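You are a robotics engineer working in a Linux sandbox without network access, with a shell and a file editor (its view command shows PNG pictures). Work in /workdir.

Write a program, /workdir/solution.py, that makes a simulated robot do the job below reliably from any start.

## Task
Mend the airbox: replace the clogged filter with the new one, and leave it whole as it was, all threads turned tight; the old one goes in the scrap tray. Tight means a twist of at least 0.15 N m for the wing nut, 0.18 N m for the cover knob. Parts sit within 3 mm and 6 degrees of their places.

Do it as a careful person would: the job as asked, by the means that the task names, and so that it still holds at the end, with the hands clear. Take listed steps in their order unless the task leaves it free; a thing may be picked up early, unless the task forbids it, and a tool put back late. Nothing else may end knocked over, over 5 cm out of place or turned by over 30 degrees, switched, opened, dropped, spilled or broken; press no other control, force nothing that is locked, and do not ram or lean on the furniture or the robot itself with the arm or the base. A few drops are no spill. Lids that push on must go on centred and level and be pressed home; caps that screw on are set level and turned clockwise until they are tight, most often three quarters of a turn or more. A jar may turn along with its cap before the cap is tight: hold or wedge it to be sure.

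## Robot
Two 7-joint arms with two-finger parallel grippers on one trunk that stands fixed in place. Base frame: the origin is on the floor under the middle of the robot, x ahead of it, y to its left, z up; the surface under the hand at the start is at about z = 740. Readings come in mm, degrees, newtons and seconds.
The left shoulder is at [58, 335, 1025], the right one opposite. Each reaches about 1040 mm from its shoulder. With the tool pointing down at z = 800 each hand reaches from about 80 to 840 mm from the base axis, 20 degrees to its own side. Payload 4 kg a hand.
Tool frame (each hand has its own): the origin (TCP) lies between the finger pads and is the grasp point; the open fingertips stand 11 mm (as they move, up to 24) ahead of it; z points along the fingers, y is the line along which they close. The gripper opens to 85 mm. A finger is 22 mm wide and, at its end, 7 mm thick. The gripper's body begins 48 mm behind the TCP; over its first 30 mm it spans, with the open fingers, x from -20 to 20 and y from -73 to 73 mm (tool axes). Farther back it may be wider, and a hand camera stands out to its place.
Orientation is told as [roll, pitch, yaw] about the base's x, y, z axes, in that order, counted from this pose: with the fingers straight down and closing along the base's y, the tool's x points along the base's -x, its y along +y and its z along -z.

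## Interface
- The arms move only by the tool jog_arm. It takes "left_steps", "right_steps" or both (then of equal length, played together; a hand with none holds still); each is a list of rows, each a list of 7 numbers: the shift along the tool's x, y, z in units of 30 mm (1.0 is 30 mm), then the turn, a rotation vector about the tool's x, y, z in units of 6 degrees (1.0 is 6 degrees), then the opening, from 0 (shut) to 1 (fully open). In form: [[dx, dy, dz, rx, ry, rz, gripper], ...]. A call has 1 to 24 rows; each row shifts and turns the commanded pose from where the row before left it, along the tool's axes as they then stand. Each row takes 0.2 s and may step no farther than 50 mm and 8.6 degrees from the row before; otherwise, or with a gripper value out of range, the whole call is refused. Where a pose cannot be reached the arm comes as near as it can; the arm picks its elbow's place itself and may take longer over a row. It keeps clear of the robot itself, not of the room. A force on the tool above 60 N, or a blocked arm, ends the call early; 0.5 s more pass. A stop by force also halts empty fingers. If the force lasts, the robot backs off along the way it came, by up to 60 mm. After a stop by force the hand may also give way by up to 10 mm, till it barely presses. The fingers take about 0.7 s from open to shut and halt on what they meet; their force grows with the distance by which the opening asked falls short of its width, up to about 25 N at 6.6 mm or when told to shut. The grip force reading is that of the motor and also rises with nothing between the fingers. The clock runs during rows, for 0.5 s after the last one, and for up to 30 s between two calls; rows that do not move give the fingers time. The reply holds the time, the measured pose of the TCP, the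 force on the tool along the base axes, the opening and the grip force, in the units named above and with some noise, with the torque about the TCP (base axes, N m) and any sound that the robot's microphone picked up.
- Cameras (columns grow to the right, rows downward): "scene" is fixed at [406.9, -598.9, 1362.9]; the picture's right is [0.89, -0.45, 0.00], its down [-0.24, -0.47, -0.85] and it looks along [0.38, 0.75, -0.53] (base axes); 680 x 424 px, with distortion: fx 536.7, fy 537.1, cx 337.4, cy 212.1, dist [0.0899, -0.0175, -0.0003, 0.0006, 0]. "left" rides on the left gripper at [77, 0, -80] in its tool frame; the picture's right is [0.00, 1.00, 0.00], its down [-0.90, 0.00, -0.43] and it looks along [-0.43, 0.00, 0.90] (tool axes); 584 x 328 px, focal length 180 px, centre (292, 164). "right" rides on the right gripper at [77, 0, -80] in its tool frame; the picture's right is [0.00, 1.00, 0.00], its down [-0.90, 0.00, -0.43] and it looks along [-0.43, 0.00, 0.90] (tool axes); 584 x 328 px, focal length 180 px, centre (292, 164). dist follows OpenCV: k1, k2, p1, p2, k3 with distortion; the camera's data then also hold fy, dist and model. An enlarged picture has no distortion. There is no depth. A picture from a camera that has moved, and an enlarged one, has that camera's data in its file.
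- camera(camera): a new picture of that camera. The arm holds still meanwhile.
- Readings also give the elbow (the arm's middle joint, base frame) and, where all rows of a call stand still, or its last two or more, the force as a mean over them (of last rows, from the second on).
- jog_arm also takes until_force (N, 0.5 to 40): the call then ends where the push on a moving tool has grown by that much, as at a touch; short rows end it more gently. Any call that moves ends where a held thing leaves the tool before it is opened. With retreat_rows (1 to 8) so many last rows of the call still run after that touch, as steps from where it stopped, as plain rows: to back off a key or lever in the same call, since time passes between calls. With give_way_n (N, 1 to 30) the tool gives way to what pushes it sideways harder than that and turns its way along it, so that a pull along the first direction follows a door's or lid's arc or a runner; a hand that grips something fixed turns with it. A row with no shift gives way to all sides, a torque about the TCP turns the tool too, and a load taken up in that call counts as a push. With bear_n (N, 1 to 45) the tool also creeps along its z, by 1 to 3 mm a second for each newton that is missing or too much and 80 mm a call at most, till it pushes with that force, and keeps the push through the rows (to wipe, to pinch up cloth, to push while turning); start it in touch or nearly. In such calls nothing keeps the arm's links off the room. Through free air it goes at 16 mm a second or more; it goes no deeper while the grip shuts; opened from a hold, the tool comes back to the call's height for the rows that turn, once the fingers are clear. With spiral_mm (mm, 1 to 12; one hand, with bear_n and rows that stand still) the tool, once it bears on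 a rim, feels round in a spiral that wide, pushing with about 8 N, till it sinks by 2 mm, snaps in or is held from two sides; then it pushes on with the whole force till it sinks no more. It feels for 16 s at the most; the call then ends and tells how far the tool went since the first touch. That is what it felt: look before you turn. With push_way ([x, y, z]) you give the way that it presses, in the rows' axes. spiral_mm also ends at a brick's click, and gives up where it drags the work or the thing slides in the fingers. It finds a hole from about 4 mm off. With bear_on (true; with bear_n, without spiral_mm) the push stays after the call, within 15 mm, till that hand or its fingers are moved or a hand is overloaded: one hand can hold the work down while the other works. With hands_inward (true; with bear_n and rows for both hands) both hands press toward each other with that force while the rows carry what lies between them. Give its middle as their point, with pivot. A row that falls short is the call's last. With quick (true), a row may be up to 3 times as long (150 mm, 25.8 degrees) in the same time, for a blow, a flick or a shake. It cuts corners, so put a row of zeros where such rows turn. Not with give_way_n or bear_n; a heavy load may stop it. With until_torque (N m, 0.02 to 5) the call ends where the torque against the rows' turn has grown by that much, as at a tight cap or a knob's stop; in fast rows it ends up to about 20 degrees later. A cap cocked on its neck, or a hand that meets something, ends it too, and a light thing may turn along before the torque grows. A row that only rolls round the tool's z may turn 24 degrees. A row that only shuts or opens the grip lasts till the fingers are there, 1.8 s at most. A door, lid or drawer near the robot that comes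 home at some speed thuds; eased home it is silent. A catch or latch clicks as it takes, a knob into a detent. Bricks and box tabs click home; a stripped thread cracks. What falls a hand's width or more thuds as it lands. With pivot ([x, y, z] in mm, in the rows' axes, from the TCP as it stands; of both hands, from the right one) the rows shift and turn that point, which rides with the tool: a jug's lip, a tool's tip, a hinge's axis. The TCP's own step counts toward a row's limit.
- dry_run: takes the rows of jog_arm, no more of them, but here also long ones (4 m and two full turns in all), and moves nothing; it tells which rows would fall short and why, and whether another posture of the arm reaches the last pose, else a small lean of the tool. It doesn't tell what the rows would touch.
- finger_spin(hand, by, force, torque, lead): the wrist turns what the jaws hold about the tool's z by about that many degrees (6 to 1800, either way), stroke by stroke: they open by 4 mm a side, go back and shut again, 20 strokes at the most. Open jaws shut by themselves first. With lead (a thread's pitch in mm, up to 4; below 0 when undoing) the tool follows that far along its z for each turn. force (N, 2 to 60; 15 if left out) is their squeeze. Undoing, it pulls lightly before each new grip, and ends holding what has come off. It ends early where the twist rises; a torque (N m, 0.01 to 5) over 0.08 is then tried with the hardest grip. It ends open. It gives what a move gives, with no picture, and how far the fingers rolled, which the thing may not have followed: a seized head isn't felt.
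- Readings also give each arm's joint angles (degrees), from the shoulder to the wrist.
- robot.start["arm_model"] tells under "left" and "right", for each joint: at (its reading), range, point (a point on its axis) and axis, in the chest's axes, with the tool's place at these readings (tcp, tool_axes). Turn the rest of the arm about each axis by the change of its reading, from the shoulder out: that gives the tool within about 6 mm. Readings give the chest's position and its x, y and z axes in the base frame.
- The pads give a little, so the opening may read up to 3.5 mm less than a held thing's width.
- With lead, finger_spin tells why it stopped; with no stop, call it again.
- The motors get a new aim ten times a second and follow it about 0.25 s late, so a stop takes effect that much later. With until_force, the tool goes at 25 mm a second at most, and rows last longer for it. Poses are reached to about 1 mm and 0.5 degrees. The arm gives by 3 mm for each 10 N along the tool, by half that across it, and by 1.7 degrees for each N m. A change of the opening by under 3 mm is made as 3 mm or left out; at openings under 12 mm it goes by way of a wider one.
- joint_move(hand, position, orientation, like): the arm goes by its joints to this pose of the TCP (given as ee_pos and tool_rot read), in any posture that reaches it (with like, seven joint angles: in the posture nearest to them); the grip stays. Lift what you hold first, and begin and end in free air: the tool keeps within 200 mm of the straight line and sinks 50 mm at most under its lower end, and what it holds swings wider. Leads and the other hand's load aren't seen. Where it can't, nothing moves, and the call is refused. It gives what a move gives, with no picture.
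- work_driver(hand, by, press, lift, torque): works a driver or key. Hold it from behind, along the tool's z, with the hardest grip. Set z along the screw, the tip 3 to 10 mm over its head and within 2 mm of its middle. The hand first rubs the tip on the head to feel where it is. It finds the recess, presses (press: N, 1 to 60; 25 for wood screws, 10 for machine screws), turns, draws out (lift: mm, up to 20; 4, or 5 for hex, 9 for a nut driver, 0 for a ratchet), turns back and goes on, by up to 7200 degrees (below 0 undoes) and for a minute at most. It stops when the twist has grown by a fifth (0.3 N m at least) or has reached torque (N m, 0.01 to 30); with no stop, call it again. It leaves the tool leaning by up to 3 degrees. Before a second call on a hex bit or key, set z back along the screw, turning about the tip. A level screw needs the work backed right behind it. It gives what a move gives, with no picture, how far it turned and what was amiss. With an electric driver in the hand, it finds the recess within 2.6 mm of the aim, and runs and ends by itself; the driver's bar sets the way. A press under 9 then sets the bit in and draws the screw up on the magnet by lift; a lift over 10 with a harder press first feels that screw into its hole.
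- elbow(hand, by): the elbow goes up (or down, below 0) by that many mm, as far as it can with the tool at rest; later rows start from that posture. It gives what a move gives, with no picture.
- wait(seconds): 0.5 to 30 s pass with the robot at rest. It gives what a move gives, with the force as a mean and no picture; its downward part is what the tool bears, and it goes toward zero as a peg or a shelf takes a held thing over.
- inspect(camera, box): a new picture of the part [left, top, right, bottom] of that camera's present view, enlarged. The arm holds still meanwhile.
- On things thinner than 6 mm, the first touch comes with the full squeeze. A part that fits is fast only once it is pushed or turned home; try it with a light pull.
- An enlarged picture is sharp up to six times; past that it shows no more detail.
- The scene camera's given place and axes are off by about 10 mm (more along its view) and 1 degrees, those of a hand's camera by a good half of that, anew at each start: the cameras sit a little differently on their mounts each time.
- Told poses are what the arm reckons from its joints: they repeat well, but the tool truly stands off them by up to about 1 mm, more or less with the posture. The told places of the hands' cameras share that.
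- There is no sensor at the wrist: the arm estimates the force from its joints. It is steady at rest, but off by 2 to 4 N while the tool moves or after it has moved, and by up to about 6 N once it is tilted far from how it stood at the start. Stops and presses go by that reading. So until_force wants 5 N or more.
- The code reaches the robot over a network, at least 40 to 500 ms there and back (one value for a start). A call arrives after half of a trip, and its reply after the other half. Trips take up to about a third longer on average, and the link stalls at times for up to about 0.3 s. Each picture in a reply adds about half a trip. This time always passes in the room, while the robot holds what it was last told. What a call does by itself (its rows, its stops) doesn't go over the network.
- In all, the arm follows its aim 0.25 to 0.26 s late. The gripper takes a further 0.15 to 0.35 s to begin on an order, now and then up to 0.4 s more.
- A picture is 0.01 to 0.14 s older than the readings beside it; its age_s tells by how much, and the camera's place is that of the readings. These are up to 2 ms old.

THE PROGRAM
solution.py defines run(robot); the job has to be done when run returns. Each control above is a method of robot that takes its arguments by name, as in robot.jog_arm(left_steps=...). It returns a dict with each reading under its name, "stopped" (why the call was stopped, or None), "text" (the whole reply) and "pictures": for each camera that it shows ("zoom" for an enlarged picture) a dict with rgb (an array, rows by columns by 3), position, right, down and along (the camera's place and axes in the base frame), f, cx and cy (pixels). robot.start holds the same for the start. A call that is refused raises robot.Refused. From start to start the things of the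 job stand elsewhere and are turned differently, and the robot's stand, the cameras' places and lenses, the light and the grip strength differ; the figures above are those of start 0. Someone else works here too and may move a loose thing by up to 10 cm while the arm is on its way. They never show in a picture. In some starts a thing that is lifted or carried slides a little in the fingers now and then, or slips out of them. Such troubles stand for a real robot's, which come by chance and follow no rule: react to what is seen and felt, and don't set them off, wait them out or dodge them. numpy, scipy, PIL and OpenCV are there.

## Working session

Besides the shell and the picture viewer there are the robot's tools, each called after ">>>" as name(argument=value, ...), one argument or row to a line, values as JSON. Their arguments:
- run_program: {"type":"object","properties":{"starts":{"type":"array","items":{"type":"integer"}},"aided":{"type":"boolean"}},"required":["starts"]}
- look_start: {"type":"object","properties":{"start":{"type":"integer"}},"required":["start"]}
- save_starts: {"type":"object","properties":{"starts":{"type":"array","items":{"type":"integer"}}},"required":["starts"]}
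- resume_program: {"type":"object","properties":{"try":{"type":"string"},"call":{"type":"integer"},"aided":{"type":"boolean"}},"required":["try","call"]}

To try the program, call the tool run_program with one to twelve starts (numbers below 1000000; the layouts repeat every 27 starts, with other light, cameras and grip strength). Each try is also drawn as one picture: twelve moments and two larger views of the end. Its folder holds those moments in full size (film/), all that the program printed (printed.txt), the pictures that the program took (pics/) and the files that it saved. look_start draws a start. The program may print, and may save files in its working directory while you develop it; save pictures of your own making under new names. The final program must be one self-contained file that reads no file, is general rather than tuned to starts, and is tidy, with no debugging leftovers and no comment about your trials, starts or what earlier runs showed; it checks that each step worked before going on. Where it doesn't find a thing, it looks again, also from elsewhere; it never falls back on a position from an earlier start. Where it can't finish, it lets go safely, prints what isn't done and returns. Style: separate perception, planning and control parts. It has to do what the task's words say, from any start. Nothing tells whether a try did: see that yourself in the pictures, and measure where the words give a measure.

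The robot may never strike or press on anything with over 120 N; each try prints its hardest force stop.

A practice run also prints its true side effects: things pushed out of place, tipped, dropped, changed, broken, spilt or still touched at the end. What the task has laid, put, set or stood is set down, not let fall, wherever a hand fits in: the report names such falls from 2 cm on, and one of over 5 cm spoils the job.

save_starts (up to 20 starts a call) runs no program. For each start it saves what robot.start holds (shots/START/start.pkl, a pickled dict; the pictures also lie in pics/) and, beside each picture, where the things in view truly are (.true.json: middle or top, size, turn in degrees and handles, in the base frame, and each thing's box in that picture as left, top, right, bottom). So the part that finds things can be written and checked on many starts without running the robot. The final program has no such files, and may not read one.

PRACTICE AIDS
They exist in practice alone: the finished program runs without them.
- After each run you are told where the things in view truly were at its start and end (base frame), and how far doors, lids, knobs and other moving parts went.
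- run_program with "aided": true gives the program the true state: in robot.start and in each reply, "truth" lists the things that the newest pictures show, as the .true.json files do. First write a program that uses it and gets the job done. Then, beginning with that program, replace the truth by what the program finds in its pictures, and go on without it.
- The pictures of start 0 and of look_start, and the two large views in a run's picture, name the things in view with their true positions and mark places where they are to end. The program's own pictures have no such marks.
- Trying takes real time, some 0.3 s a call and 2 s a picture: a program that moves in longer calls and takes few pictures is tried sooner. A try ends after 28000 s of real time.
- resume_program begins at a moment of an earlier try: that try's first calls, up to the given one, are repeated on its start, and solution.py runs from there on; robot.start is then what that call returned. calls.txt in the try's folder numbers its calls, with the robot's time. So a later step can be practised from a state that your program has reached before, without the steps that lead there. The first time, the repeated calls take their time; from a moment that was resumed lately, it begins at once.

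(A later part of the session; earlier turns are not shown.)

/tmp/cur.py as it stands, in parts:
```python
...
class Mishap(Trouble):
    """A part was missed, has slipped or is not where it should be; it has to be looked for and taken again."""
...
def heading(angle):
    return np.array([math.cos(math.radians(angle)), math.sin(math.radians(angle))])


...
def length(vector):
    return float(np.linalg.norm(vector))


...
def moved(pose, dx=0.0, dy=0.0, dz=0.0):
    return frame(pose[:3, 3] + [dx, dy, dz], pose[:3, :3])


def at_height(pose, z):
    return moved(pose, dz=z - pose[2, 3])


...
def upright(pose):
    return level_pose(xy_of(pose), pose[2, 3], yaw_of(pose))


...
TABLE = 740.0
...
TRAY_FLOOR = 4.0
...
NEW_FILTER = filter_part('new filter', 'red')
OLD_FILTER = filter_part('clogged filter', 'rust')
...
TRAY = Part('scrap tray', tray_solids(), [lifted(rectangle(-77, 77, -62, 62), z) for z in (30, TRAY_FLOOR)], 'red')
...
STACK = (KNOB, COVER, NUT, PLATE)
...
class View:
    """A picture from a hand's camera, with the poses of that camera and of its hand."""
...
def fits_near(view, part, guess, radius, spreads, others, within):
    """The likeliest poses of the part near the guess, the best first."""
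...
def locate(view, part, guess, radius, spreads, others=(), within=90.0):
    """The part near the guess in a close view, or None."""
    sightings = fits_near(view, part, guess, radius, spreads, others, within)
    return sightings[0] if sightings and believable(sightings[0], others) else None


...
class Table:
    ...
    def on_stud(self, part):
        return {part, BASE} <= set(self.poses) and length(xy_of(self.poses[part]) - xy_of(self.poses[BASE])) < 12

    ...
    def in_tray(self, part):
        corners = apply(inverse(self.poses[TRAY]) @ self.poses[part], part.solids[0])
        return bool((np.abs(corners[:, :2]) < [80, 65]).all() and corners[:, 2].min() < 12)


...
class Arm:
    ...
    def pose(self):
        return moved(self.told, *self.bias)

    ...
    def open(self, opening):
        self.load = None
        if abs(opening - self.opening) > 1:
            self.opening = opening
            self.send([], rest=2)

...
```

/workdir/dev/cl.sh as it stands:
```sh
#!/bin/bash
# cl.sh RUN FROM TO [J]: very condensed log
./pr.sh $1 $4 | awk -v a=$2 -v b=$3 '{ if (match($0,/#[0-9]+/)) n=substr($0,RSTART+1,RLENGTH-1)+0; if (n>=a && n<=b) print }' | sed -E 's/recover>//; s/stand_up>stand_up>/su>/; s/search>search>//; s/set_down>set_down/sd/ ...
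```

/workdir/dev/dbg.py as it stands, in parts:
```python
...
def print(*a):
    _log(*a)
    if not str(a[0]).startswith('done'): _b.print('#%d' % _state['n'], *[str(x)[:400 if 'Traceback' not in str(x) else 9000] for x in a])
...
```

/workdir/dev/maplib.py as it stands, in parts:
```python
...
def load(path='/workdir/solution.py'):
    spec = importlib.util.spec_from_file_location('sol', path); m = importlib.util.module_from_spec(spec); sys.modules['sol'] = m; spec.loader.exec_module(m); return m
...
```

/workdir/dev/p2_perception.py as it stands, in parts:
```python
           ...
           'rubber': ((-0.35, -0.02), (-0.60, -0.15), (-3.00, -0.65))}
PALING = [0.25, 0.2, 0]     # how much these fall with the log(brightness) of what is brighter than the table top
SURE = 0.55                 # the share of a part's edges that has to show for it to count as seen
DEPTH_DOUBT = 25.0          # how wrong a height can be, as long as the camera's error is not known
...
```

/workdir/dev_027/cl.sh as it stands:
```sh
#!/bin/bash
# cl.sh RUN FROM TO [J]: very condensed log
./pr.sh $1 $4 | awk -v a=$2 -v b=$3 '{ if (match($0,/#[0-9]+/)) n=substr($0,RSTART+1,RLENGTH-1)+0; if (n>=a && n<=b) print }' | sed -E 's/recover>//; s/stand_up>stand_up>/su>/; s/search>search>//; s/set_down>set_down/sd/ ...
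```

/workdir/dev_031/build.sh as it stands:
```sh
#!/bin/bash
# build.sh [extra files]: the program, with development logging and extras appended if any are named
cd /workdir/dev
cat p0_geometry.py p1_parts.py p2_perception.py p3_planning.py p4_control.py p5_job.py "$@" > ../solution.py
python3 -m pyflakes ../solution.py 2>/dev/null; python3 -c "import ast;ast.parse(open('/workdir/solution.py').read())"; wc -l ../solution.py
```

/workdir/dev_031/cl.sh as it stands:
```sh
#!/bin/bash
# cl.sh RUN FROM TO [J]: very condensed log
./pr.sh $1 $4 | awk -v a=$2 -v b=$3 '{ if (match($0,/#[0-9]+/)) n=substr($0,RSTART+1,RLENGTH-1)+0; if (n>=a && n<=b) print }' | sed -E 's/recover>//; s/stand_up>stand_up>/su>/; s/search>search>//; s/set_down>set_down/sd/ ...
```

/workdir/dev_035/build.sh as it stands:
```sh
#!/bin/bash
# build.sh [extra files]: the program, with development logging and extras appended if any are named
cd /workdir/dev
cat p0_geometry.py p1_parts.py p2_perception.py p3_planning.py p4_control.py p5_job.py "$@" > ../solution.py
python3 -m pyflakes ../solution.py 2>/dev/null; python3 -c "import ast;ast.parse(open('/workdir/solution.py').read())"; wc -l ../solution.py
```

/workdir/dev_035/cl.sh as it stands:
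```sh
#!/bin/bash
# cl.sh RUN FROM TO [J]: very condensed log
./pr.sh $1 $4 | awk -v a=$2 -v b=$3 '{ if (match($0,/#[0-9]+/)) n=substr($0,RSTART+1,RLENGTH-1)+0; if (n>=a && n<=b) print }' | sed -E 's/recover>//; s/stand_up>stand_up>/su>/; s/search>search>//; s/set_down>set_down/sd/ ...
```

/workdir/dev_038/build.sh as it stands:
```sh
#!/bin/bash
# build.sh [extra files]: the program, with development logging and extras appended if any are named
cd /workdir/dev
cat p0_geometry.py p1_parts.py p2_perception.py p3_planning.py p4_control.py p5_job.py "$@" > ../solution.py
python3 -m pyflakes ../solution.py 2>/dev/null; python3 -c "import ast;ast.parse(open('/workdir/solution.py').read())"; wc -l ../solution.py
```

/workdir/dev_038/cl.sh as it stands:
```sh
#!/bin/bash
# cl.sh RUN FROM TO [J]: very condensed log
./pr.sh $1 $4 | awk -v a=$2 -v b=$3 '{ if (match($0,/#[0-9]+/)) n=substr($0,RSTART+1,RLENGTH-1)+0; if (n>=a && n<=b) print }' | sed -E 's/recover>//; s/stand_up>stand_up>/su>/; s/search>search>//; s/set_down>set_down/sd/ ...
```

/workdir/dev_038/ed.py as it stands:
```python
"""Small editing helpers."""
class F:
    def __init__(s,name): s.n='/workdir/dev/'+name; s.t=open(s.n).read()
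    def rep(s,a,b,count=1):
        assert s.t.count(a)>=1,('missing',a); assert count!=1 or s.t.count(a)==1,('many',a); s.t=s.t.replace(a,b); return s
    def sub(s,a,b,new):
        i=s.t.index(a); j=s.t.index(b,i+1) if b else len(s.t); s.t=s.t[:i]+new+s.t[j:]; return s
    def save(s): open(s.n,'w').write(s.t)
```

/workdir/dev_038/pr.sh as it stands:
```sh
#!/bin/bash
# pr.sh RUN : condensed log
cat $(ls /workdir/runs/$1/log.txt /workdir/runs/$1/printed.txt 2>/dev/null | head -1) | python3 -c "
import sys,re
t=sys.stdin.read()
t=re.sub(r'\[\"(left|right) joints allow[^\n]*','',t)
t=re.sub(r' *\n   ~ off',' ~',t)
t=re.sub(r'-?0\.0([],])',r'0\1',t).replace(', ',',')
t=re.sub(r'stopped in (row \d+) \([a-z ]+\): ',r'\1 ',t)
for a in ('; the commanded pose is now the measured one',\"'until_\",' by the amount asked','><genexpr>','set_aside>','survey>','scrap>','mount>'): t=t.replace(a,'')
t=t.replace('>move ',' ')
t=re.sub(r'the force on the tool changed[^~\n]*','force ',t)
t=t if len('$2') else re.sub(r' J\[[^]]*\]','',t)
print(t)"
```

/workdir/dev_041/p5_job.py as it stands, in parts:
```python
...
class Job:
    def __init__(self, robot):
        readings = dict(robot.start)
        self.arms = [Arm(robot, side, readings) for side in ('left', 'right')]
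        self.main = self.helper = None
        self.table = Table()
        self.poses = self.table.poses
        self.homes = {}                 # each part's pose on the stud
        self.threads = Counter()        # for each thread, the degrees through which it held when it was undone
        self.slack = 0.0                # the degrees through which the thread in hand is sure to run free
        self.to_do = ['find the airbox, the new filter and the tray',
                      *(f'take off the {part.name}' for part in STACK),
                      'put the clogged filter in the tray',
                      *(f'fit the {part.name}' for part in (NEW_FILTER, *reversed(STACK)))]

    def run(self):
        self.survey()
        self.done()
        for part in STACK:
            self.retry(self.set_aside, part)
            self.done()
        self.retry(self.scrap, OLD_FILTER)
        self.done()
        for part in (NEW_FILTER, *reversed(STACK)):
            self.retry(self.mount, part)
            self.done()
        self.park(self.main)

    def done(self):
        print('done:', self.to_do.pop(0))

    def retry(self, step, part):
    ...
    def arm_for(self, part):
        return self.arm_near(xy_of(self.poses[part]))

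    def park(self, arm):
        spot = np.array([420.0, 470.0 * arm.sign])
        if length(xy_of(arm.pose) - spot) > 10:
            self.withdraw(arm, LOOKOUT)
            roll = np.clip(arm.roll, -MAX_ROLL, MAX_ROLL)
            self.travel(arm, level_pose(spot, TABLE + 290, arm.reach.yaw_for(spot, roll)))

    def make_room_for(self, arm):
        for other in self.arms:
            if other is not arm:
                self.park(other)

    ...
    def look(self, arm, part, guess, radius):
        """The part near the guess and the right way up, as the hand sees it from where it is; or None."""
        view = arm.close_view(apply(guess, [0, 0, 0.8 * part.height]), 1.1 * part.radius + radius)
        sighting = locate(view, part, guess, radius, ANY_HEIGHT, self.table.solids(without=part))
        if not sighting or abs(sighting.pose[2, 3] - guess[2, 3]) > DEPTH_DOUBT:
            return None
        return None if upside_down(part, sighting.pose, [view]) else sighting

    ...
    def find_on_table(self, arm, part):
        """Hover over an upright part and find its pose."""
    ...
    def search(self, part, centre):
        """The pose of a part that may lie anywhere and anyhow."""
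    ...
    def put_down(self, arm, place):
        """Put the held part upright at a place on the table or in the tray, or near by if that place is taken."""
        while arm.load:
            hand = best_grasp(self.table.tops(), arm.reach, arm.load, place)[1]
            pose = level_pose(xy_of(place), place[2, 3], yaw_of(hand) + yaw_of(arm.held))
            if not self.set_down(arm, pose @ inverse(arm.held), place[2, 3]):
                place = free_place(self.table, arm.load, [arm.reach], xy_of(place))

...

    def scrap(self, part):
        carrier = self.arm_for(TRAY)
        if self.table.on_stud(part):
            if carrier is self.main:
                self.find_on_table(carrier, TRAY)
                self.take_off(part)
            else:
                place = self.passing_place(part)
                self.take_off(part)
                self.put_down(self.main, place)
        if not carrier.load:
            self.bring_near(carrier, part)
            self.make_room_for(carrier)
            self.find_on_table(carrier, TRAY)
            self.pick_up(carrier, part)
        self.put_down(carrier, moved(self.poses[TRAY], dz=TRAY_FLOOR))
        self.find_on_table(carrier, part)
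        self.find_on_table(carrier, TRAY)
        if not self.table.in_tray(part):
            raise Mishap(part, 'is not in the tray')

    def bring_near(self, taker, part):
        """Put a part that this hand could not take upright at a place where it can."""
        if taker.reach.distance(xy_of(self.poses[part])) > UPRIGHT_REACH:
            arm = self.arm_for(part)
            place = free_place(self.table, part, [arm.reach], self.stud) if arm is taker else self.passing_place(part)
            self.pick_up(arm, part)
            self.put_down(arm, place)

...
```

```bash
cd /workdir/dev; cat > e11.py <<'E'
from ed import F
f = F('p5_job.py')
f.rep("""                      *(f'fit the {part.name}' for part in (NEW_FILTER, *reversed(STACK)))]
""", """                      *(f'fit the {part.name}' for part in (NEW_FILTER, *reversed(STACK))),
                      'see that the clogged filter is still in the tray']
""")
f.rep("""            self.done()
        self.park(self.main)
""", """            self.done()
        self.retry(self.scrap, OLD_FILTER)
        self.done()
        for arm in self.arms:
            self.park(arm)
""")
f.rep("""    def scrap(self, part):
        carrier = self.arm_for(TRAY)
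        if self.table.on_stud(part):
""", """    def scrap(self, part):
        \"\"\"Put a part in the tray unless it has been put there, and see that it is in.\"\"\"
        carrier = self.arm_for(TRAY)
        if not self.table.in_tray(part):
            self.fetch_for_tray(carrier, part)
            self.put_down(carrier, moved(self.poses[TRAY], dz=TRAY_FLOOR))
        self.make_room_for(carrier)
        self.find_on_table(carrier, TRAY)
        sighting = self.look(carrier, part, self.poses[part], 50)
        if sighting:
            self.poses[part] = at_height(upright(sighting.pose), TABLE + TRAY_FLOOR)
        if not sighting or not self.table.in_tray(part):
            raise Mishap(part, 'is not in the tray')

    def fetch_for_tray(self, carrier, part):
        \"\"\"Get a part into the hand that reaches the tray, after a fresh look at the tray.\"\"\"
        if self.table.on_stud(part):
""")
f.rep("""        self.put_down(carrier, moved(self.poses[TRAY], dz=TRAY_FLOOR))
        self.find_on_table(carrier, part)
        self.find_on_table(carrier, TRAY)
        if not self.table.in_tray(part):
            raise Mishap(part, 'is not in the tray')

    def bring_near""", """
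    def bring_near""")
f.save()
E
python3 e11.py; ./build.sh; sed -n '/def scrap/,/def bring_near/p' p5_job.py
cat > t28.py <<'E'
from maplib import *
import time
S = load(); rng = np.random.default_rng(1); res = []; empty = []
def view(S, d):
    v = S.View.__new__(S.View); v.rgb = cv2.imdecode(d['jpg'], 1); v.directions = {}
    for k in ('told', 'camera', 'hand', 'table', 'fingers', 'focal', 'centre'): setattr(v, k, d[k])
    return v
for run in sorted(glob.glob('/workdir/runs/03[2-9]*') + glob.glob('/workdir/runs/04[03]*')):
    if not os.path.exists(run + '/log.txt'): continue
    ls = [l for l in open(run + '/log.txt') if 'LOC' in l and ' scrap>find_on_table>look ' in l and ' ok ' in l]
    if len(ls) < 3 or 'scrap tray' not in ls[-1] or 'clogged' not in ls[-2]: continue
    get = lambda l: pickle.load(open(run + '/loc%04d.pkl' % int(re.search(r'#(\d+)', l)[1]), 'rb'))
    d, fil, first = get(ls[-1]), get(ls[-2])['pose'], get(ls[0])
    guess = S.at_height(S.moved(fil, *(S.heading(rng.uniform(0, 360)) * rng.uniform(0, 42))), 744)
    t = time.process_time(); s = S.locate(view(S, d), S.OLD_FILTER, guess, 50, S.ANY_HEIGHT, d['others'][:0]); t = time.process_time() - t
    res.append((s.share if s else 0, S.length((s.pose - fil)[:2, 3]) if s else 99, s.pose[2, 3] - 744 if s else 0, t))
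    if not s: print('missed', run)
    if first['part'] == 'scrap tray': empty.append(S.fits_near(view(S, first), S.OLD_FILTER, S.at_height(first['pose'], 744), 50, S.ANY_HEIGHT, [], 90)[0].share)
r = np.array(res); print(len(r), 'share', np.percentile(r[:, 0], [0, 10, 50]).round(2), 'xy', r[:, 1].max().round(1), 'dz', r[:, 2].min().round(1), r[:, 2].max().round(1), 's', r[:, 3].mean().round(1), 'empty tray: best share', max(empty), len(empty))
E
time python3 t28.py
```

```text
2000 ../solution.py
    def scrap(self, part):
        """Put a part in the tray unless it has been put there, and see that it is in."""
        carrier = self.arm_for(TRAY)
        if not self.table.in_tray(part):
            self.fetch_for_tray(carrier, part)
            self.put_down(carrier, moved(self.poses[TRAY], dz=TRAY_FLOOR))
        self.make_room_for(carrier)
        self.find_on_table(carrier, TRAY)
        sighting = self.look(carrier, part, self.poses[part], 50)
        if sighting:
            self.poses[part] = at_height(upright(sighting.pose), TABLE + TRAY_FLOOR)
        if not sighting or not self.table.in_tray(part):
            raise Mishap(part, 'is not in the tray')

    def fetch_for_tray(self, carrier, part):
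        """Get a part into the hand that reaches the tray, after a fresh look at the tray."""
        if self.table.on_stud(part):
            if carrier is self.main:
                self.find_on_table(carrier, TRAY)
                self.take_off(part)
            else:
                place = self.passing_place(part)
                self.take_off(part)
                self.put_down(self.main, place)
        if not carrier.load:
            self.bring_near(carrier, part)
            self.make_room_for(carrier)
            self.find_on_table(carrier, TRAY)
            self.pick_up(carrier, part)

    def bring_near(self, taker, part):
51 share [0.71 0.76 0.83] xy 0.9 dz -10.5 9.2 s 1.7 empty tray: best share 0.4407905476618112 51
real	2m46.215s
user	2m33.623s
sys	0m18.311s
```

```bash
cd /workdir/dev; ./build.sh dbg.py
```

```text
2076 ../solution.py
```

>>> run_program(
  starts=[3011,3012,3013,3014,3015,3016,3017,3018,3019,3020,3021,3022],
  aided=true,
)

```text
start 3011: the program ran to its end; ended at 1053 s after 510 calls; force stops 0; side effects: none; picture: runs/044_start3011/film.png
truly, at the start (base frame, mm): new filter middle [446.0, -125.0, 765.0], turned 144.0 degrees; airbox cover middle [600.0, -50.0, 819.0], turned -90.0 degrees; cover knob middle [600.0, -50.0, 878.0], turned -90.0 degrees; scrap tray top [565.0, 195.0, 744.0], turned -83.0 degrees; scrap tray middle [565.0, 195.0, 755.0], turned -83.0 degrees
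truly, at the end (base frame, mm): new filter middle [600.0, -50.0, 795.0], turned -90.0 degrees; airbox cover middle [600.0, -50.0, 819.0], turned -90.0 degrees; cover knob middle [600.0, -50.0, 878.0], turned -107.0 degrees; clogged filter middle [564.0, 194.0, 769.0], turned 98.0 degrees; scrap tray top [565.0, 195.0, 744.0], turned -83.0 degrees; scrap tray middle [565.0, 195.0, 755.0], turned -83.0 degrees
#510 real seconds 1402

start 3012: the program ran to its end; ended at 1136 s after 518 calls; force stops 0; side effects: none; picture: runs/044_start3012/film.png
truly, at the start (base frame, mm): new filter middle [725.0, -233.0, 765.0], turned -72.0 degrees; airbox cover middle [650.0, 0.0, 819.0], turned -90.0 degrees; cover knob middle [650.0, 0.0, 878.0], turned -90.0 degrees; scrap tray top [761.0, 182.0, 744.0], turned -88.0 degrees
truly, at the end (base frame, mm): new filter middle [650.0, -1.0, 795.0], turned -90.0 degrees; airbox cover middle [650.0, 1.0, 819.0], turned -90.0 degrees; cover knob middle [650.0, 0.0, 878.0], turned -105.0 degrees; clogged filter middle [762.0, 181.0, 769.0], turned -88.0 degrees
#518 real seconds 1517

start 3013: the program ran to its end; ended at 1088 s after 501 calls; force stops 0; side effects: none; picture: runs/044_start3013/film.png
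truly, at the start (base frame, mm): new filter middle [579.0, -177.0, 765.0], turned 50.0 degrees; airbox cover middle [650.0, 0.0, 819.0], turned -90.0 degrees; cover knob middle [650.0, 0.0, 878.0], turned -90.0 degrees; scrap tray top [711.0, 240.0, 744.0], turned -78.0 degrees
truly, at the end (base frame, mm): new filter middle [650.0, -1.0, 795.0], turned -89.0 degrees; airbox cover middle [650.0, 0.0, 819.0], turned -89.0 degrees; cover knob middle [650.0, 0.0, 878.0], turned -97.0 degrees; clogged filter middle [711.0, 239.0, 769.0], turned -78.0 degrees
#501 real seconds 1434

start 3014: the program ran to its end; ended at 1084 s after 517 calls; force stops 0; side effects: none; picture: runs/044_start3014/film.png
truly, at the start (base frame, mm): new filter middle [538.0, -258.0, 765.0], turned -173.0 degrees; airbox cover middle [600.0, -50.0, 819.0], turned -90.0 degrees; cover knob middle [600.0, -50.0, 878.0], turned -90.0 degrees; scrap tray top [685.0, 202.0, 744.0], turned -69.0 degrees; scrap tray middle [685.0, 202.0, 755.0], turned -69.0 degrees
truly, at the end (base frame, mm): new filter middle [600.0, -50.0, 795.0], turned -90.0 degrees; airbox cover middle [600.0, -50.0, 819.0], turned -90.0 degrees; cover knob middle [600.0, -50.0, 878.0], turned -98.0 degrees; clogged filter middle [682.0, 199.0, 769.0], turned 110.0 degrees; scrap tray top [685.0, 202.0, 744.0], turned -69.0 degrees
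#517 real seconds 1414

start 3015: the program ran to its end; ended at 1105 s after 503 calls; force stops 0; side effects: none; picture: runs/044_start3015/film.png
truly, at the start (base frame, mm): new filter middle [524.0, -212.0, 765.0], turned -106.0 degrees; airbox cover middle [650.0, -50.0, 819.0], turned -90.0 degrees; cover knob middle [650.0, -50.0, 878.0], turned -90.0 degrees; scrap tray top [543.0, 154.0, 744.0], turned -109.0 degrees; scrap tray middle [543.0, 154.0, 755.0], turned -109.0 degrees
truly, at the end (base frame, mm): new filter middle [650.0, -49.0, 795.0], turned -90.0 degrees; airbox cover middle [650.0, -50.0, 819.0], turned -90.0 degrees; cover knob middle [650.0, -50.0, 878.0], turned -97.0 degrees; clogged filter middle [549.0, 152.0, 769.0], turned 71.0 degrees; scrap tray top [543.0, 154.0, 744.0], turned -109.0 degrees; scrap tray middle [543.0, 154.0, 755.0], turned -109.0 degrees
#503 real seconds 1472

start 3016: the program ran to its end; ended at 1154 s after 575 calls; force stops 0; side effects: none; picture: runs/044_start3016/film.png
truly, at the start (base frame, mm): new filter middle [746.0, -94.0, 765.0], turned 91.0 degrees; airbox cover middle [600.0, 100.0, 819.0], turned -90.0 degrees; cover knob middle [600.0, 100.0, 878.0], turned -90.0 degrees; scrap tray top [642.0, 325.0, 744.0], turned -55.0 degrees; scrap tray middle [642.0, 325.0, 755.0], turned -55.0 degrees
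truly, at the end (base frame, mm): new filter middle [601.0, 100.0, 795.0], turned -90.0 degrees; airbox cover middle [601.0, 100.0, 819.0], turned -90.0 degrees; cover knob middle [600.0, 100.0, 878.0], turned -105.0 degrees; clogged filter middle [643.0, 324.0, 769.0], turned -56.0 degrees; scrap tray top [642.0, 325.0, 744.0], turned -55.0 degrees; scrap tray middle [642.0, 325.0, 755.0], turned -55.0 degrees
#240 the new filter was missed by the fingers; looking for it again
#575 real seconds 1529

start 3017: the program ran to its end; ended at 1291 s after 550 calls; force stops 0; side effects: none; picture: runs/044_start3017/film.png
truly, at the start (base frame, mm): new filter middle [557.0, -246.0, 765.0], turned 144.0 degrees; airbox cover middle [650.0, -50.0, 819.0], turned -90.0 degrees; cover knob middle [650.0, -50.0, 878.0], turned -90.0 degrees; scrap tray top [555.0, 149.0, 744.0], turned -86.0 degrees; scrap tray middle [555.0, 149.0, 755.0], turned -86.0 degrees
truly, at the end (base frame, mm): new filter middle [650.0, -49.0, 795.0], turned -90.0 degrees; airbox cover middle [649.0, -49.0, 819.0], turned -90.0 degrees; cover knob middle [650.0, -50.0, 878.0], turned -103.0 degrees; clogged filter middle [554.0, 148.0, 769.0], turned 94.0 degrees; scrap tray top [555.0, 149.0, 744.0], turned -86.0 degrees; scrap tray middle [555.0, 149.0, 755.0], turned -86.0 degrees
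#403 the cover left the fingers; looking for it again
#550 real seconds 1688

start 3018: the program ran to its end; ended at 1067 s after 533 calls; force stops 1, the hardest at 60 N; side effects: none; picture: runs/044_start3018/film.png
truly, at the start (base frame, mm): new filter middle [529.0, 2.0, 765.0], turned -8.0 degrees; airbox cover middle [650.0, 50.0, 819.0], turned -90.0 degrees; cover knob middle [650.0, 50.0, 878.0], turned -90.0 degrees; scrap tray top [731.0, 314.0, 744.0], turned -128.0 degrees
truly, at the end (base frame, mm): new filter middle [650.0, 50.0, 795.0], turned -91.0 degrees; airbox cover middle [650.0, 50.0, 819.0], turned -90.0 degrees; cover knob middle [650.0, 50.0, 878.0], turned -108.0 degrees; clogged filter middle [731.0, 313.0, 769.0], turned 52.0 degrees; scrap tray middle [731.0, 314.0, 755.0], turned -128.0 degrees
#198 the sealing plate left the fingers; looking for it again
#275 the sealing plate left the fingers; looking for it again
#533 real seconds 1437

start 3019: the program ran to its end; ended at 1117 s after 505 calls; force stops 0; side effects: none; picture: runs/044_start3019/film.png
truly, at the start (base frame, mm): new filter middle [560.0, -174.0, 765.0], turned 20.0 degrees; airbox cover middle [650.0, 0.0, 819.0], turned -90.0 degrees; cover knob middle [650.0, 0.0, 878.0], turned -90.0 degrees; scrap tray top [539.0, 235.0, 744.0], turned -83.0 degrees
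truly, at the end (base frame, mm): new filter middle [651.0, 0.0, 795.0], turned -89.0 degrees; airbox cover middle [651.0, 0.0, 819.0], turned -90.0 degrees; cover knob middle [650.0, 0.0, 878.0], turned -102.0 degrees; clogged filter middle [539.0, 235.0, 769.0], turned -83.0 degrees; scrap tray top [539.0, 235.0, 744.0], turned -83.0 degrees; scrap tray middle [539.0, 235.0, 755.0], turned -83.0 degrees
#505 real seconds 1479

start 3020: the program ran to its end; ended at 1053 s after 504 calls; force stops 0; side effects: none; picture: runs/044_start3020/film.png
truly, at the start (base frame, mm): new filter middle [606.0, -145.0, 765.0], turned 119.0 degrees; airbox cover middle [600.0, 50.0, 819.0], turned -90.0 degrees; cover knob middle [600.0, 50.0, 878.0], turned -90.0 degrees; scrap tray top [598.0, 315.0, 744.0], turned -77.0 degrees; scrap tray middle [598.0, 315.0, 755.0], turned -77.0 degrees
truly, at the end (base frame, mm): new filter middle [600.0, 49.0, 795.0], turned 90.0 degrees; airbox cover middle [599.0, 50.0, 819.0], turned -90.0 degrees; cover knob middle [600.0, 50.0, 878.0], turned -106.0 degrees; clogged filter middle [598.0, 314.0, 769.0], turned -77.0 degrees; scrap tray middle [598.0, 315.0, 755.0], turned -77.0 degrees
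#504 real seconds 1375

start 3021: the program ran to its end; ended at 1053 s after 517 calls; force stops 0; side effects: none; picture: runs/044_start3021/film.png
truly, at the start (base frame, mm): new filter middle [561.0, -189.0, 765.0], turned -31.0 degrees; airbox cover middle [650.0, 50.0, 819.0], turned -90.0 degrees; cover knob middle [650.0, 50.0, 878.0], turned -90.0 degrees; scrap tray top [663.0, 315.0, 744.0], turned -113.0 degrees; scrap tray middle [663.0, 315.0, 755.0], turned -113.0 degrees
truly, at the end (base frame, mm): new filter middle [650.0, 49.0, 795.0], turned -90.0 degrees; airbox cover middle [650.0, 51.0, 819.0], turned -90.0 degrees; cover knob middle [650.0, 50.0, 878.0], turned -101.0 degrees; clogged filter middle [664.0, 317.0, 769.0], turned 67.0 degrees; scrap tray middle [663.0, 315.0, 755.0], turned -113.0 degrees
#517 real seconds 1430

start 3022: the program ran to its end; ended at 1105 s after 505 calls; force stops 0; side effects: none; picture: runs/044_start3022/film.png
truly, at the start (base frame, mm): new filter middle [588.0, -149.0, 765.0], turned -139.0 degrees; airbox cover middle [600.0, 100.0, 819.0], turned -90.0 degrees; cover knob middle [600.0, 100.0, 878.0], turned -90.0 degrees; scrap tray top [563.0, 371.0, 744.0], turned -96.0 degrees; scrap tray middle [563.0, 371.0, 755.0], turned -96.0 degrees
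truly, at the end (base frame, mm): new filter middle [600.0, 100.0, 795.0], turned 90.0 degrees; airbox cover middle [601.0, 100.0, 819.0], turned -89.0 degrees; cover knob middle [600.0, 100.0, 878.0], turned -107.0 degrees; clogged filter middle [570.0, 372.0, 769.0], turned 84.0 degrees; scrap tray middle [563.0, 371.0, 755.0], turned -96.0 degrees
#505 real seconds 1469
```

```bash
cd /workdir/dev; grep -n "STOP" ../runs/044_start3018/log.txt | grep -v "until_\|tighten" | cut -c1-330; echo; W=200 ./cl.sh 044_start3018 195 212 | grep -v MOUNT; echo;  W=200 ./cl.sh 044_start3016 233 243 | grep -v MOUNT
```

```text
393:#198 t396 l set_aside>put_aside>put_down>set_down>travel>go>follow n16 d[-3.4, 209.8, -109.9] r-11 g0  -> [532.4, -110.1, 795.6] [-0.4, -0.1, 136.6] F[-0.2, 1.5, -0.9] Mz0.10 w7.2 J[57,62,35,57,-32,69,17] STOP stopped in row 16 (left hand): the held thing left the tool; the commanded pose is now the measured one 
542:#275 t523 l mount>pick_up>shift>move n4 d[-0.0, 0.0, 30.0] r-0 g0  -> [576.2, -82.4, 795.1] [0.0, 0.2, 138.0] F[-1.9, 0.9, -0.4] Mz-0.24 w30.0 J[49,63,29,52,-28,70,17] STOP stopped in row 4 (left hand): the held thing left the tool; the commanded pose is now the measured one 
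626:#320 t596 l mount>lower_onto_stud n2 d[-0.0, 0.0, -0.0] r-0 g0 {'bear_n': 8, 'spiral_mm': 3} -> [649.2, 50.2, 845.0] [-0.4, 1.6, 150.6] F[0.5, 0.9, 1.1] Mz0.04 w40.8 J[37,58,30,55,-27,72,18] STOP stopped in row 2 (left hand): the force on the tool passed its limit at 60 N (the readings are from after the stop); the commanded

#195 l take_off>grasp>close_in>shut_on g0  -> [650.8,49.5,845.4] [-0.1,-0.1,147.4] F[-2.3,0.5,-0.5] w42.0 
#196 l take_off>lift_off_stud>shift g0 {force': 15} -> [651.2,49.7,913.1] [-0.1,-0.1,147.4] F[-1.3,1.9,0.3] w42.0 h 148.1
   LOC #197 take_off>check_hold sealing plate ok shares [0.86,0.86,0.84] col 1.0 pose [650.81,49.87,887.72,-0.04,-0.16,-92.67] inhand [0.8,0.22,-25.11,0,-0.3,119.99] TRUE [650,50] 888.0 -90.0 0
#198 l put_aside>put_down>set_down>travel>go>follow g0  -> [532.4,-110.1,795.6] [-0.4,-0.1,136.6] F[-0.2,1.5,-0.9] w7.2 STOP row 16 the held thing left the tool h 30.5
the sealing plate left the fingers; looking for it again
#199 l back_off>let_go>open g54  -> [532.5,-110.3,795.9] [-0.3,-0.1,136.5] F[-1.2,0.5,-0.8] w54.3 
#200 l back_off>let_go>withdraw g54  -> [531.9,-110.2,836.4] [-0.3,0,136.6] F[-0.9,-0.8,0.2] w54.3 
#201 l back_off>let_go>withdraw g54  -> [532.6,-109.6,934.8] [-0.3,-0.1,136.6] F[-1.7,-0.1,-0.8] w54.3 
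#202 l open g85  -> [532.8,-109.7,935.0] [-0.3,0,136.6] F[-1.6,0.1,0.3] w85.2 
#203 l ho g85  -> [531.8,-109.1,945.0] [0.1,0,137.1] F[-1.2,0.2,-0.6] w85.2 
#208 l confirm>ho g85  -> [575.4,-82.6,811.6] [-0.1,-0.1,141.2] F[-0.6,-0.1,0.3] w85.2 
   LOC #209 confirm sealing plate ok shares [0.93,0.93,0.93] col 1.0 pose [576.27,-82.83,739.98,0.25,0.15,19.02] TRUE [575.0,-83.0] 740.0 -89.0 0
#210 l confirm>ho g85  -> [575.5,-82.3,809.7] [0,-0.1,-109.1] F[-2.3,-0.3,0.5] w85.2 
   LOC #211 confirm sealing plate ok shares [0.95,0.94,0.69] col 1.0 pose [576.24,-83.06,739.94,-0.02,0.29,18.39] TRUE [575.0,-83.0] 740.0 -89.0 0
#212 l confirm>ho g85  -> [575.6,-81.8,809.7] [0.1,0,75.0] F[-1.6,1.9,1.6] w85.2  

#233 l bring_near>pick_up>make_room_for>park>travel>go g66  -> [422.8,469.5,1028.9] [0.2,0.2,145.8] F[-0.3,1.7,0.3] w66.3 
#234 r bring_near>pick_up>find_on_table>travel>go g85  -> [741.4,-83.3,848.8] [3.1,1.2,-89.2] F[-1.8,-1.2,-0.4] w85.3 
   LOC #235 bring_near>pick_up>find_on_table>look new filter ok shares [0.89,0.89,0.88] col 0.99 pose [750.62,-87.26,747.74,0,0,90.91] TRUE [746.0,-94.0] 740.0 91.0 0
#236 r bring_near>pick_up>grasp>travel>go g85  -> [749.9,-86.6,849.2] [4.6,1.8,-89.1] F[-1.6,-1.3,0.6] w85.3 
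#237 r bring_near>pick_up>grasp g85  -> [750.4,-86.8,807.2] [3.6,1.3,-89.2] F[-0.9,-0.5,0.2] w85.3 
#238 r bring_near>pick_up>grasp>close_in g85 {force': 12} -> [750.2,-86.6,794.8] [3.6,1.3,-89.2] F[-1.1,-0.4,0.6] w85.3 
#239 r bring_near>pick_up>grasp>close_in>settle g85  -> [750.8,-87.8,794.5] [3.6,1.3,-89.2] F[-1.7,0,0.8] w85.3 
#240 r bring_near>pick_up>grasp>close_in>shut_on g0  -> [750.8,-87.7,794.4] [3.6,1.3,-89.2] F[-1.8,-0.1,0.7] w0.0 
the new filter was missed by the fingers; looking for it again
#241 r back_off>let_go>open g66  -> [750.3,-87.8,795.2] [3.6,1.3,-89.2] F[-1.3,-0.6,0.9] w66.3 
#242 r back_off>let_go>withdraw g66  -> [747.6,-88.4,835.1] [3.7,1.4,-89.2] F[-1.7,-0.6,-0.6] w66.3 
#243 r back_off>let_go>withdraw g66  -> [747.6,-89.0,935.5] [7.9,2.8,-89.0] F[-1.3,-0.1,-0.4] w66.3 
```

```bash
cd /workdir/dev; W=260 ./cl.sh 044_start3018 303 330 | grep -v MOUNT; grep -E "^#320 " ../runs/044_start3018/log.txt | cut -c250-900; echo; W=200 ./cl.sh 044_start3016 244 262 | grep LOC | head -3; echo; cd ../runs; grep -h "spiral_mm" 0[34]*/log.txt | wc -l;  grep -H "passed its limit" 0[34]*/log.txt | cut -c1-130
```

```text
#303 l lower_onto_stud>travel>go>follow g0  -> [650.5,50.8,913.8] [0,0.2,150.5] F[-1.7,-0.2,0.7] w40.4 h 147.9
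   LOC #304 lower_onto_stud>check_hold sealing plate ok shares [0.86,0.85,0.85] col 1.0 pose [651.04,50.22,888.06,-0.02,-0.18,-179.46] inhand [0.23,0.19,-25.93,0,-0.39,29.99] TRUE [650,50] 888.0 -74.0 0
#305 l lower_onto_stud g0  -> [650.6,50.6,912.9] [-0.3,0.2,150.6] F[-2.9,-1.1,-0.3] w40.4 h 147.0
#306 l lower_onto_stud>lower>shift g0 {force': 7} -> [650.8,50.4,907.2] [-0.3,0.2,150.6] F[-2.8,0,-0.4] w40.4 h 141.3
#307 l lower_onto_stud>settle g0  -> [650.3,49.6,907.7] [-0.3,0.2,150.6] F[-2.3,-0.1,-0.6] w40.4 h 141.8
#308 l lower_onto_stud>settle g0  -> [650,51.1,907.8] [-0.3,0.2,150.6] F[-1.7,0.2,-1.2] w40.4 h 141.9
#309 l lower_onto_stud>settle g0  -> [651.0,50.8,907.6] [-0.3,0.2,150.6] F[-2.4,0.4,-0.6] w40.4 h 141.7
#310 l lower_onto_stud>settle g0  -> [650.1,49.7,908.4] [-0.3,0.2,150.6] F[-2.4,0.2,-0.8] w40.4 h 142.5
#311 l lower_onto_stud>lower>shift g0 {force': 7} -> [650.6,49.7,894.1] [-0.3,0.2,150.6] F[-1.2,0.5,1.6] w40.4 h 128.2
#312 l lower_onto_stud>lower>shift g0 {force': 7} -> [650.2,50.1,869.3] [-0.3,0.1,150.6] F[-1.3,1.2,-0.2] w40.4 h 103.4
#313 l lower_onto_stud>settle g0  -> [650.1,49.8,870.9] [-0.3,0.2,150.6] F[-1.1,0.8,0.3] w40.4 h 105.0
#314 l lower_onto_stud>settle g0  -> [650.1,49.9,870.7] [-0.3,0.2,150.6] F[-1.1,0.8,0.2] w40.4 h 104.8
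#315 l lower_onto_stud>settle g0  -> [650.1,49.8,870.7] [-0.3,0.2,150.6] F[-1.0,0.8,0.3] w40.4 h 104.8
#316 l lower_onto_stud>settle g0  -> [651.5,51.0,871.0] [-0.3,0.2,150.6] F[-1.6,1.1,-0.4] w40.4 h 105.1
#317 l lower_onto_stud>lower>shift g0 {force': 7} -> [651.2,50.6,866.9] [-0.3,0.1,150.6] F[-2.2,0.7,0.7] w40.4 STOP row 10 force h 101.0
#318 l lower_onto_stud>lower>shift g0 {force': 7} -> [650.9,50.4,866.3] [-0.3,0.1,150.6] F[-1.8,0.9,0.4] w40.4 STOP row 7 force h 100.4
   LOC #319 lower_onto_stud>check_hold sealing plate ok shares [0.85,0.85,0.54] col 1.0 pose [651.27,50.09,840.32,-0.19,-0.14,-179.44] inhand [0.2,0.19,-25.91,0,-0.43,29.98] TRUE [651.0,50] 840.0 -74.0 0
#320 l lower_onto_stud g0 {'bear_n': 8,'spiral_mm': 3} -> [649.2,50.2,845.0] [-0.4,1.6,150.6] F[0.5,0.9,1.1] w40.8 STOP row 2 the force on the tool passed its limit at 60 N (the readings are from after the stop) ['the left tool went since the first touch: [-1.
#321 l let_go_on_stud>open g60  -> [649.2,50.1,845.3] [-0.4,1.6,150.5] F[0.5,0.9,1.0] w60.1  ['stops so far: 1,the hardest at 60 N'] 
#322 l shift g60  -> [649.1,50.3,874.9] [-0.4,1.6,150.5] F[-0.1,0.3,0.4] w60.1  ['stops so far: 1,the hardest at 60 N'] 
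#323 l find_on_stud>seen_on_stud>ho g60  -> [649.6,50.5,912.5] [0.1,0,150.6] F[-0.9,-0.3,-0.8] w60.1  ['stops so far: 1,the hardest at 60 N'] 
   LOC #324 find_on_stud>seen_on_stud>look sealing plate ok shares [0.94,0.93,0.59] col 1.0 pose [650.97,50.33,820.48,0,0,178.33] TRUE [650,51.0] 820.0 -76.0 0
done: fit the sealing plate
#325 l pick_up>open g50  -> [649.8,50.7,913.4] [0.1,0,150.6] F[-0.5,-0.7,-0.3] w50.1  ['stops so far: 1,the hardest at 60 N'] 
#326 l pick_up>find_on_table>travel>go g50  -> [524.2,155.3,907.5] [-0.1,0,136.6] F[-1.7,0,0.6] w50.1  ['stops so far: 1,the hardest at 60 N'] 
#327 l pick_up>find_on_table>travel>go g50  -> [525.0,155.7,830.1] [-0.1,-0.2,136.7] F[-1.3,0,-0.4] w50.1  ['stops so far: 1,the hardest at 60 N'] 
   LOC #328 pick_up>find_on_table>look wing nut ok shares [0.8,0.8,0.8] col 1.0 pose [525.47,154.72,741.92,0,0,-43.16] TRUE [524.0,156.0] 740.0 -44.0 0
#329 l pick_up>grasp>travel>go g50  -> [524.8,155.5,830.4] [-0.1,-0.1,136.7] F[-1.4,0.1,-0.4] w50.1  ['stops so far: 1,the hardest at 60 N'] 
#330 l pick_up>grasp g50  -> [524.7,156.1,785.6] [-0.1,-0.2,136.7] F[-0.7,0.6,1.2] w50.1  ['stops so far: 1,the hardest at 60 N'] 
assed its limit at 60 N (the readings are from after the stop); the commanded pose is now the measured one ['the left tool went since the first touch: [-1.6, -0.2, -0.6]', 'stops so far: 1, the hardest at 60 N']

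   LOC #251 confirm new filter ok shares [0.89,0.88,0.88] col 0.95 pose [765.86,-187.36,747.59,0.03,0.49,91.05] TRUE [759.0,-183.0] 740.0 91.0 0
   LOC #253 confirm new filter ok shares [0.93,0.93,0.93] col 0.93 pose [760.67,-174.56,747.86,-0.22,-0.3,91.08] TRUE [759.0,-183.0] 740.0 91.0 0
   LOC #256 confirm new filter ok shares [0.93,0.92,0.92] col 1.0 pose [752.57,-188.2,747.05,0.5,0.03,91.2] TRUE [759.0,-183.0] 740.0 91.0 0

24
044_start3018/log.txt:#320 t596 l mount>lower_onto_stud n2 d[-0.0, 0.0, -0.0] r-0 g0 {'bear_n': 8, 'spiral_mm': 3} -> [649.2, 50.2
```

```bash
cd /workdir/dev; cat > t29.py <<'E'
import glob, re, collections, numpy as np
cnt = collections.Counter(); jumps = []
for f in sorted(glob.glob('/workdir/runs/0[34]*/log.txt')):
    if int(f.split('/')[-2][:3]) in (34, 36): continue
    L = [l for l in open(f) if l.startswith('#') or 'check_hold' in l]; part = None; i = 0
    pos = lambda l: np.array(eval(re.search(r'-> (\[[^]]*\])', l)[1]))
    while i < len(L):
        l = L[i]
        if 'check_hold' in l: part = re.search(r'check_hold (.*?) (ok|NONE)', l)[1]
        if 'lower_onto_stud>settle' in l:
            j = i
            while 'lower_onto_stud>settle' in L[j]: j += 1
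            n = j - i; caught = any('spiral' in x for x in L[j:j + 5]); jump = np.linalg.norm((pos(L[j - 1]) - pos(L[j - 2]))[:2]) if n > 1 else 0
            cnt[n, caught] += 1
            if n == 4: jumps.append((jump, caught))
            if caught: print(f.split('/')[-2], part, 'settles', n, 'last jump %.1f' % jump, 'z', pos(L[j - 1])[2], '->', [re.search(r'-> (.*?) Mz', x)[1] for x in L[j:j + 5] if 'spiral' in x])
            i = j; continue
        i += 1
print(sorted(cnt.items())); J = np.array(jumps); print(len(J), 'last jump>0.8:', (J[:, 0] > .8).sum(), 'caught', J[J[:, 0] > .8, 1].sum())
E
python3 t29.py; cd ../runs; grep -H "spiral_mm" 0[34]*/log.txt | cut -d/ -f1 | uniq -c | tr '\n' ';'
```

```text
030_start68 cover settles 4 last jump 0.7 z 887.3 -> ['[598.2, -52.6, 880.8] [1.4, 1.6, -89.5] F[5.7, 5.4, 4.6]', '[599.5, -50.6, 879.9] [0.8, 1.9, -87.9] F[-1.6, -2.0, 5.7]']
031_start90 cover knob settles 4 last jump 0.0 z 901.8 -> ['[600.8, -99.9, 894.7] [0.4, -0.4, -29.6] F[1.0, -1.5, -0.1]']
032_start112 sealing plate settles 1 last jump 0.0 z 908.4 -> ['[600.5, 100.7, 845.6] [-0.1, 0.7, 149.6] F[-0.4, 1.5, 2.5]']
037_start47 new filter settles 1 last jump 0.0 z 841.9 -> ['[649.5, -51.4, 836.7] [0.3, 0.2, -90.3] F[0.4, -0.6, 0.7]']
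037_start47 cover knob settles 4 last jump 0.9 z 904.6 -> ['[649.2, -49.8, 898.0] [-0.1, 0.4, -30.1] F[-3.3, -0.8, 3.0]']
037_start51 sealing plate settles 4 last jump 0.1 z 869.6 -> ['[649.0, 49.4, 845.1] [-0.3, 0.9, 150.5] F[0.5, 0.6, 1.9]']
043_start3007 sealing plate settles 4 last jump 0.1 z 870.0 -> ['[601.4, -50.1, 844.4] [-0.3, -0.7, -150.8] F[0.8, -1.5, 0.6]']
043_start3009 sealing plate settles 2 last jump 0.1 z 871.3 -> ['[599.6, -49.4, 845.2] [-0.2, 0.9, -149.8] F[0.7, -0.6, 0.6]']
044_start3018 sealing plate settles 4 last jump 1.8 z 871.0 -> ['[649.2, 50.2, 845.0] [-0.4, 1.6, 150.6] F[0.5, 0.9, 1.1]']
[((1, False), 93), ((1, True), 2), ((2, False), 43), ((2, True), 1), ((3, False), 47), ((4, False), 360), ((4, True), 6)]
366 last jump>0.8: 206 caught 2.0
      1 030_start55;      4 030_start68;      1 031_start90;      1 032_start112;      1 036_start17;      2 036_start19;      9 037_start47;      1 037_start51;      1 043_start3007;      1 043_start3009;      1 044_start3013;      1 044_start3018;
```

```bash
cd /workdir/dev; cat > e12.py <<'E'
from ed import F
f = F('p2_perception.py')
f.rep("""PALING = [0.25, 0.2, 0]     # how much these fall with the log(brightness) of what is brighter than the table top
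""", """PALING = [0.25, 0.2, 0]     # bright light washes colours out: how much each falls as log(brightness) rises over zero
""")
f.save()
E
python3 e12.py; ./build.sh; awk 'length>120' ../solution.py | wc -l; sed -n 1,16p p2_perception.py; grep -nic "truth\|pickle\|log.txt\|_state" ../solution.py; rm -rf ../dev_045; mkdir ../dev_045; cp p?_*.py ../solution.py ../dev_045/; md5sum ../solution.py
```

```text
2000 ../solution.py
0
# ======================================================================================================================
# Perception
# ======================================================================================================================

# Bounds on log(red / green), log(green / blue) and log(brightness), less those of the table top.
COLOURS = {'wood': ((-0.08, 0.30), (-0.14, 0.28), (-1.10, 1.20)),
           'red': ((0.34, 2.00), (-0.60, 0.25), (-2.50, 0.50)),
           'rust': ((-0.02, 0.45), (-0.40, -0.03), (-2.20, 0.00)),
           'olive': ((-0.35, -0.08), (-0.14, 0.25), (-1.00, 0.40)),
           'black': ((-0.35, 0.15), (-0.60, -0.10), (-3.00, -0.25)),
           'rubber': ((-0.35, -0.02), (-0.60, -0.15), (-3.00, -0.65))}
PALING = [0.25, 0.2, 0]     # bright light washes colours out: how much each falls as log(brightness) rises over zero
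SURE = 0.55                 # the share of a part's edges that has to show for it to count as seen
DEPTH_DOUBT = 25.0          # how wrong a height can be, as long as the camera's error is not known

# How far a part is likely to be from where it is expected: shifts along, and turns about, its x, y and z.
0
578a7665acb45f062a745dbfe9f5096b  ../solution.py
```

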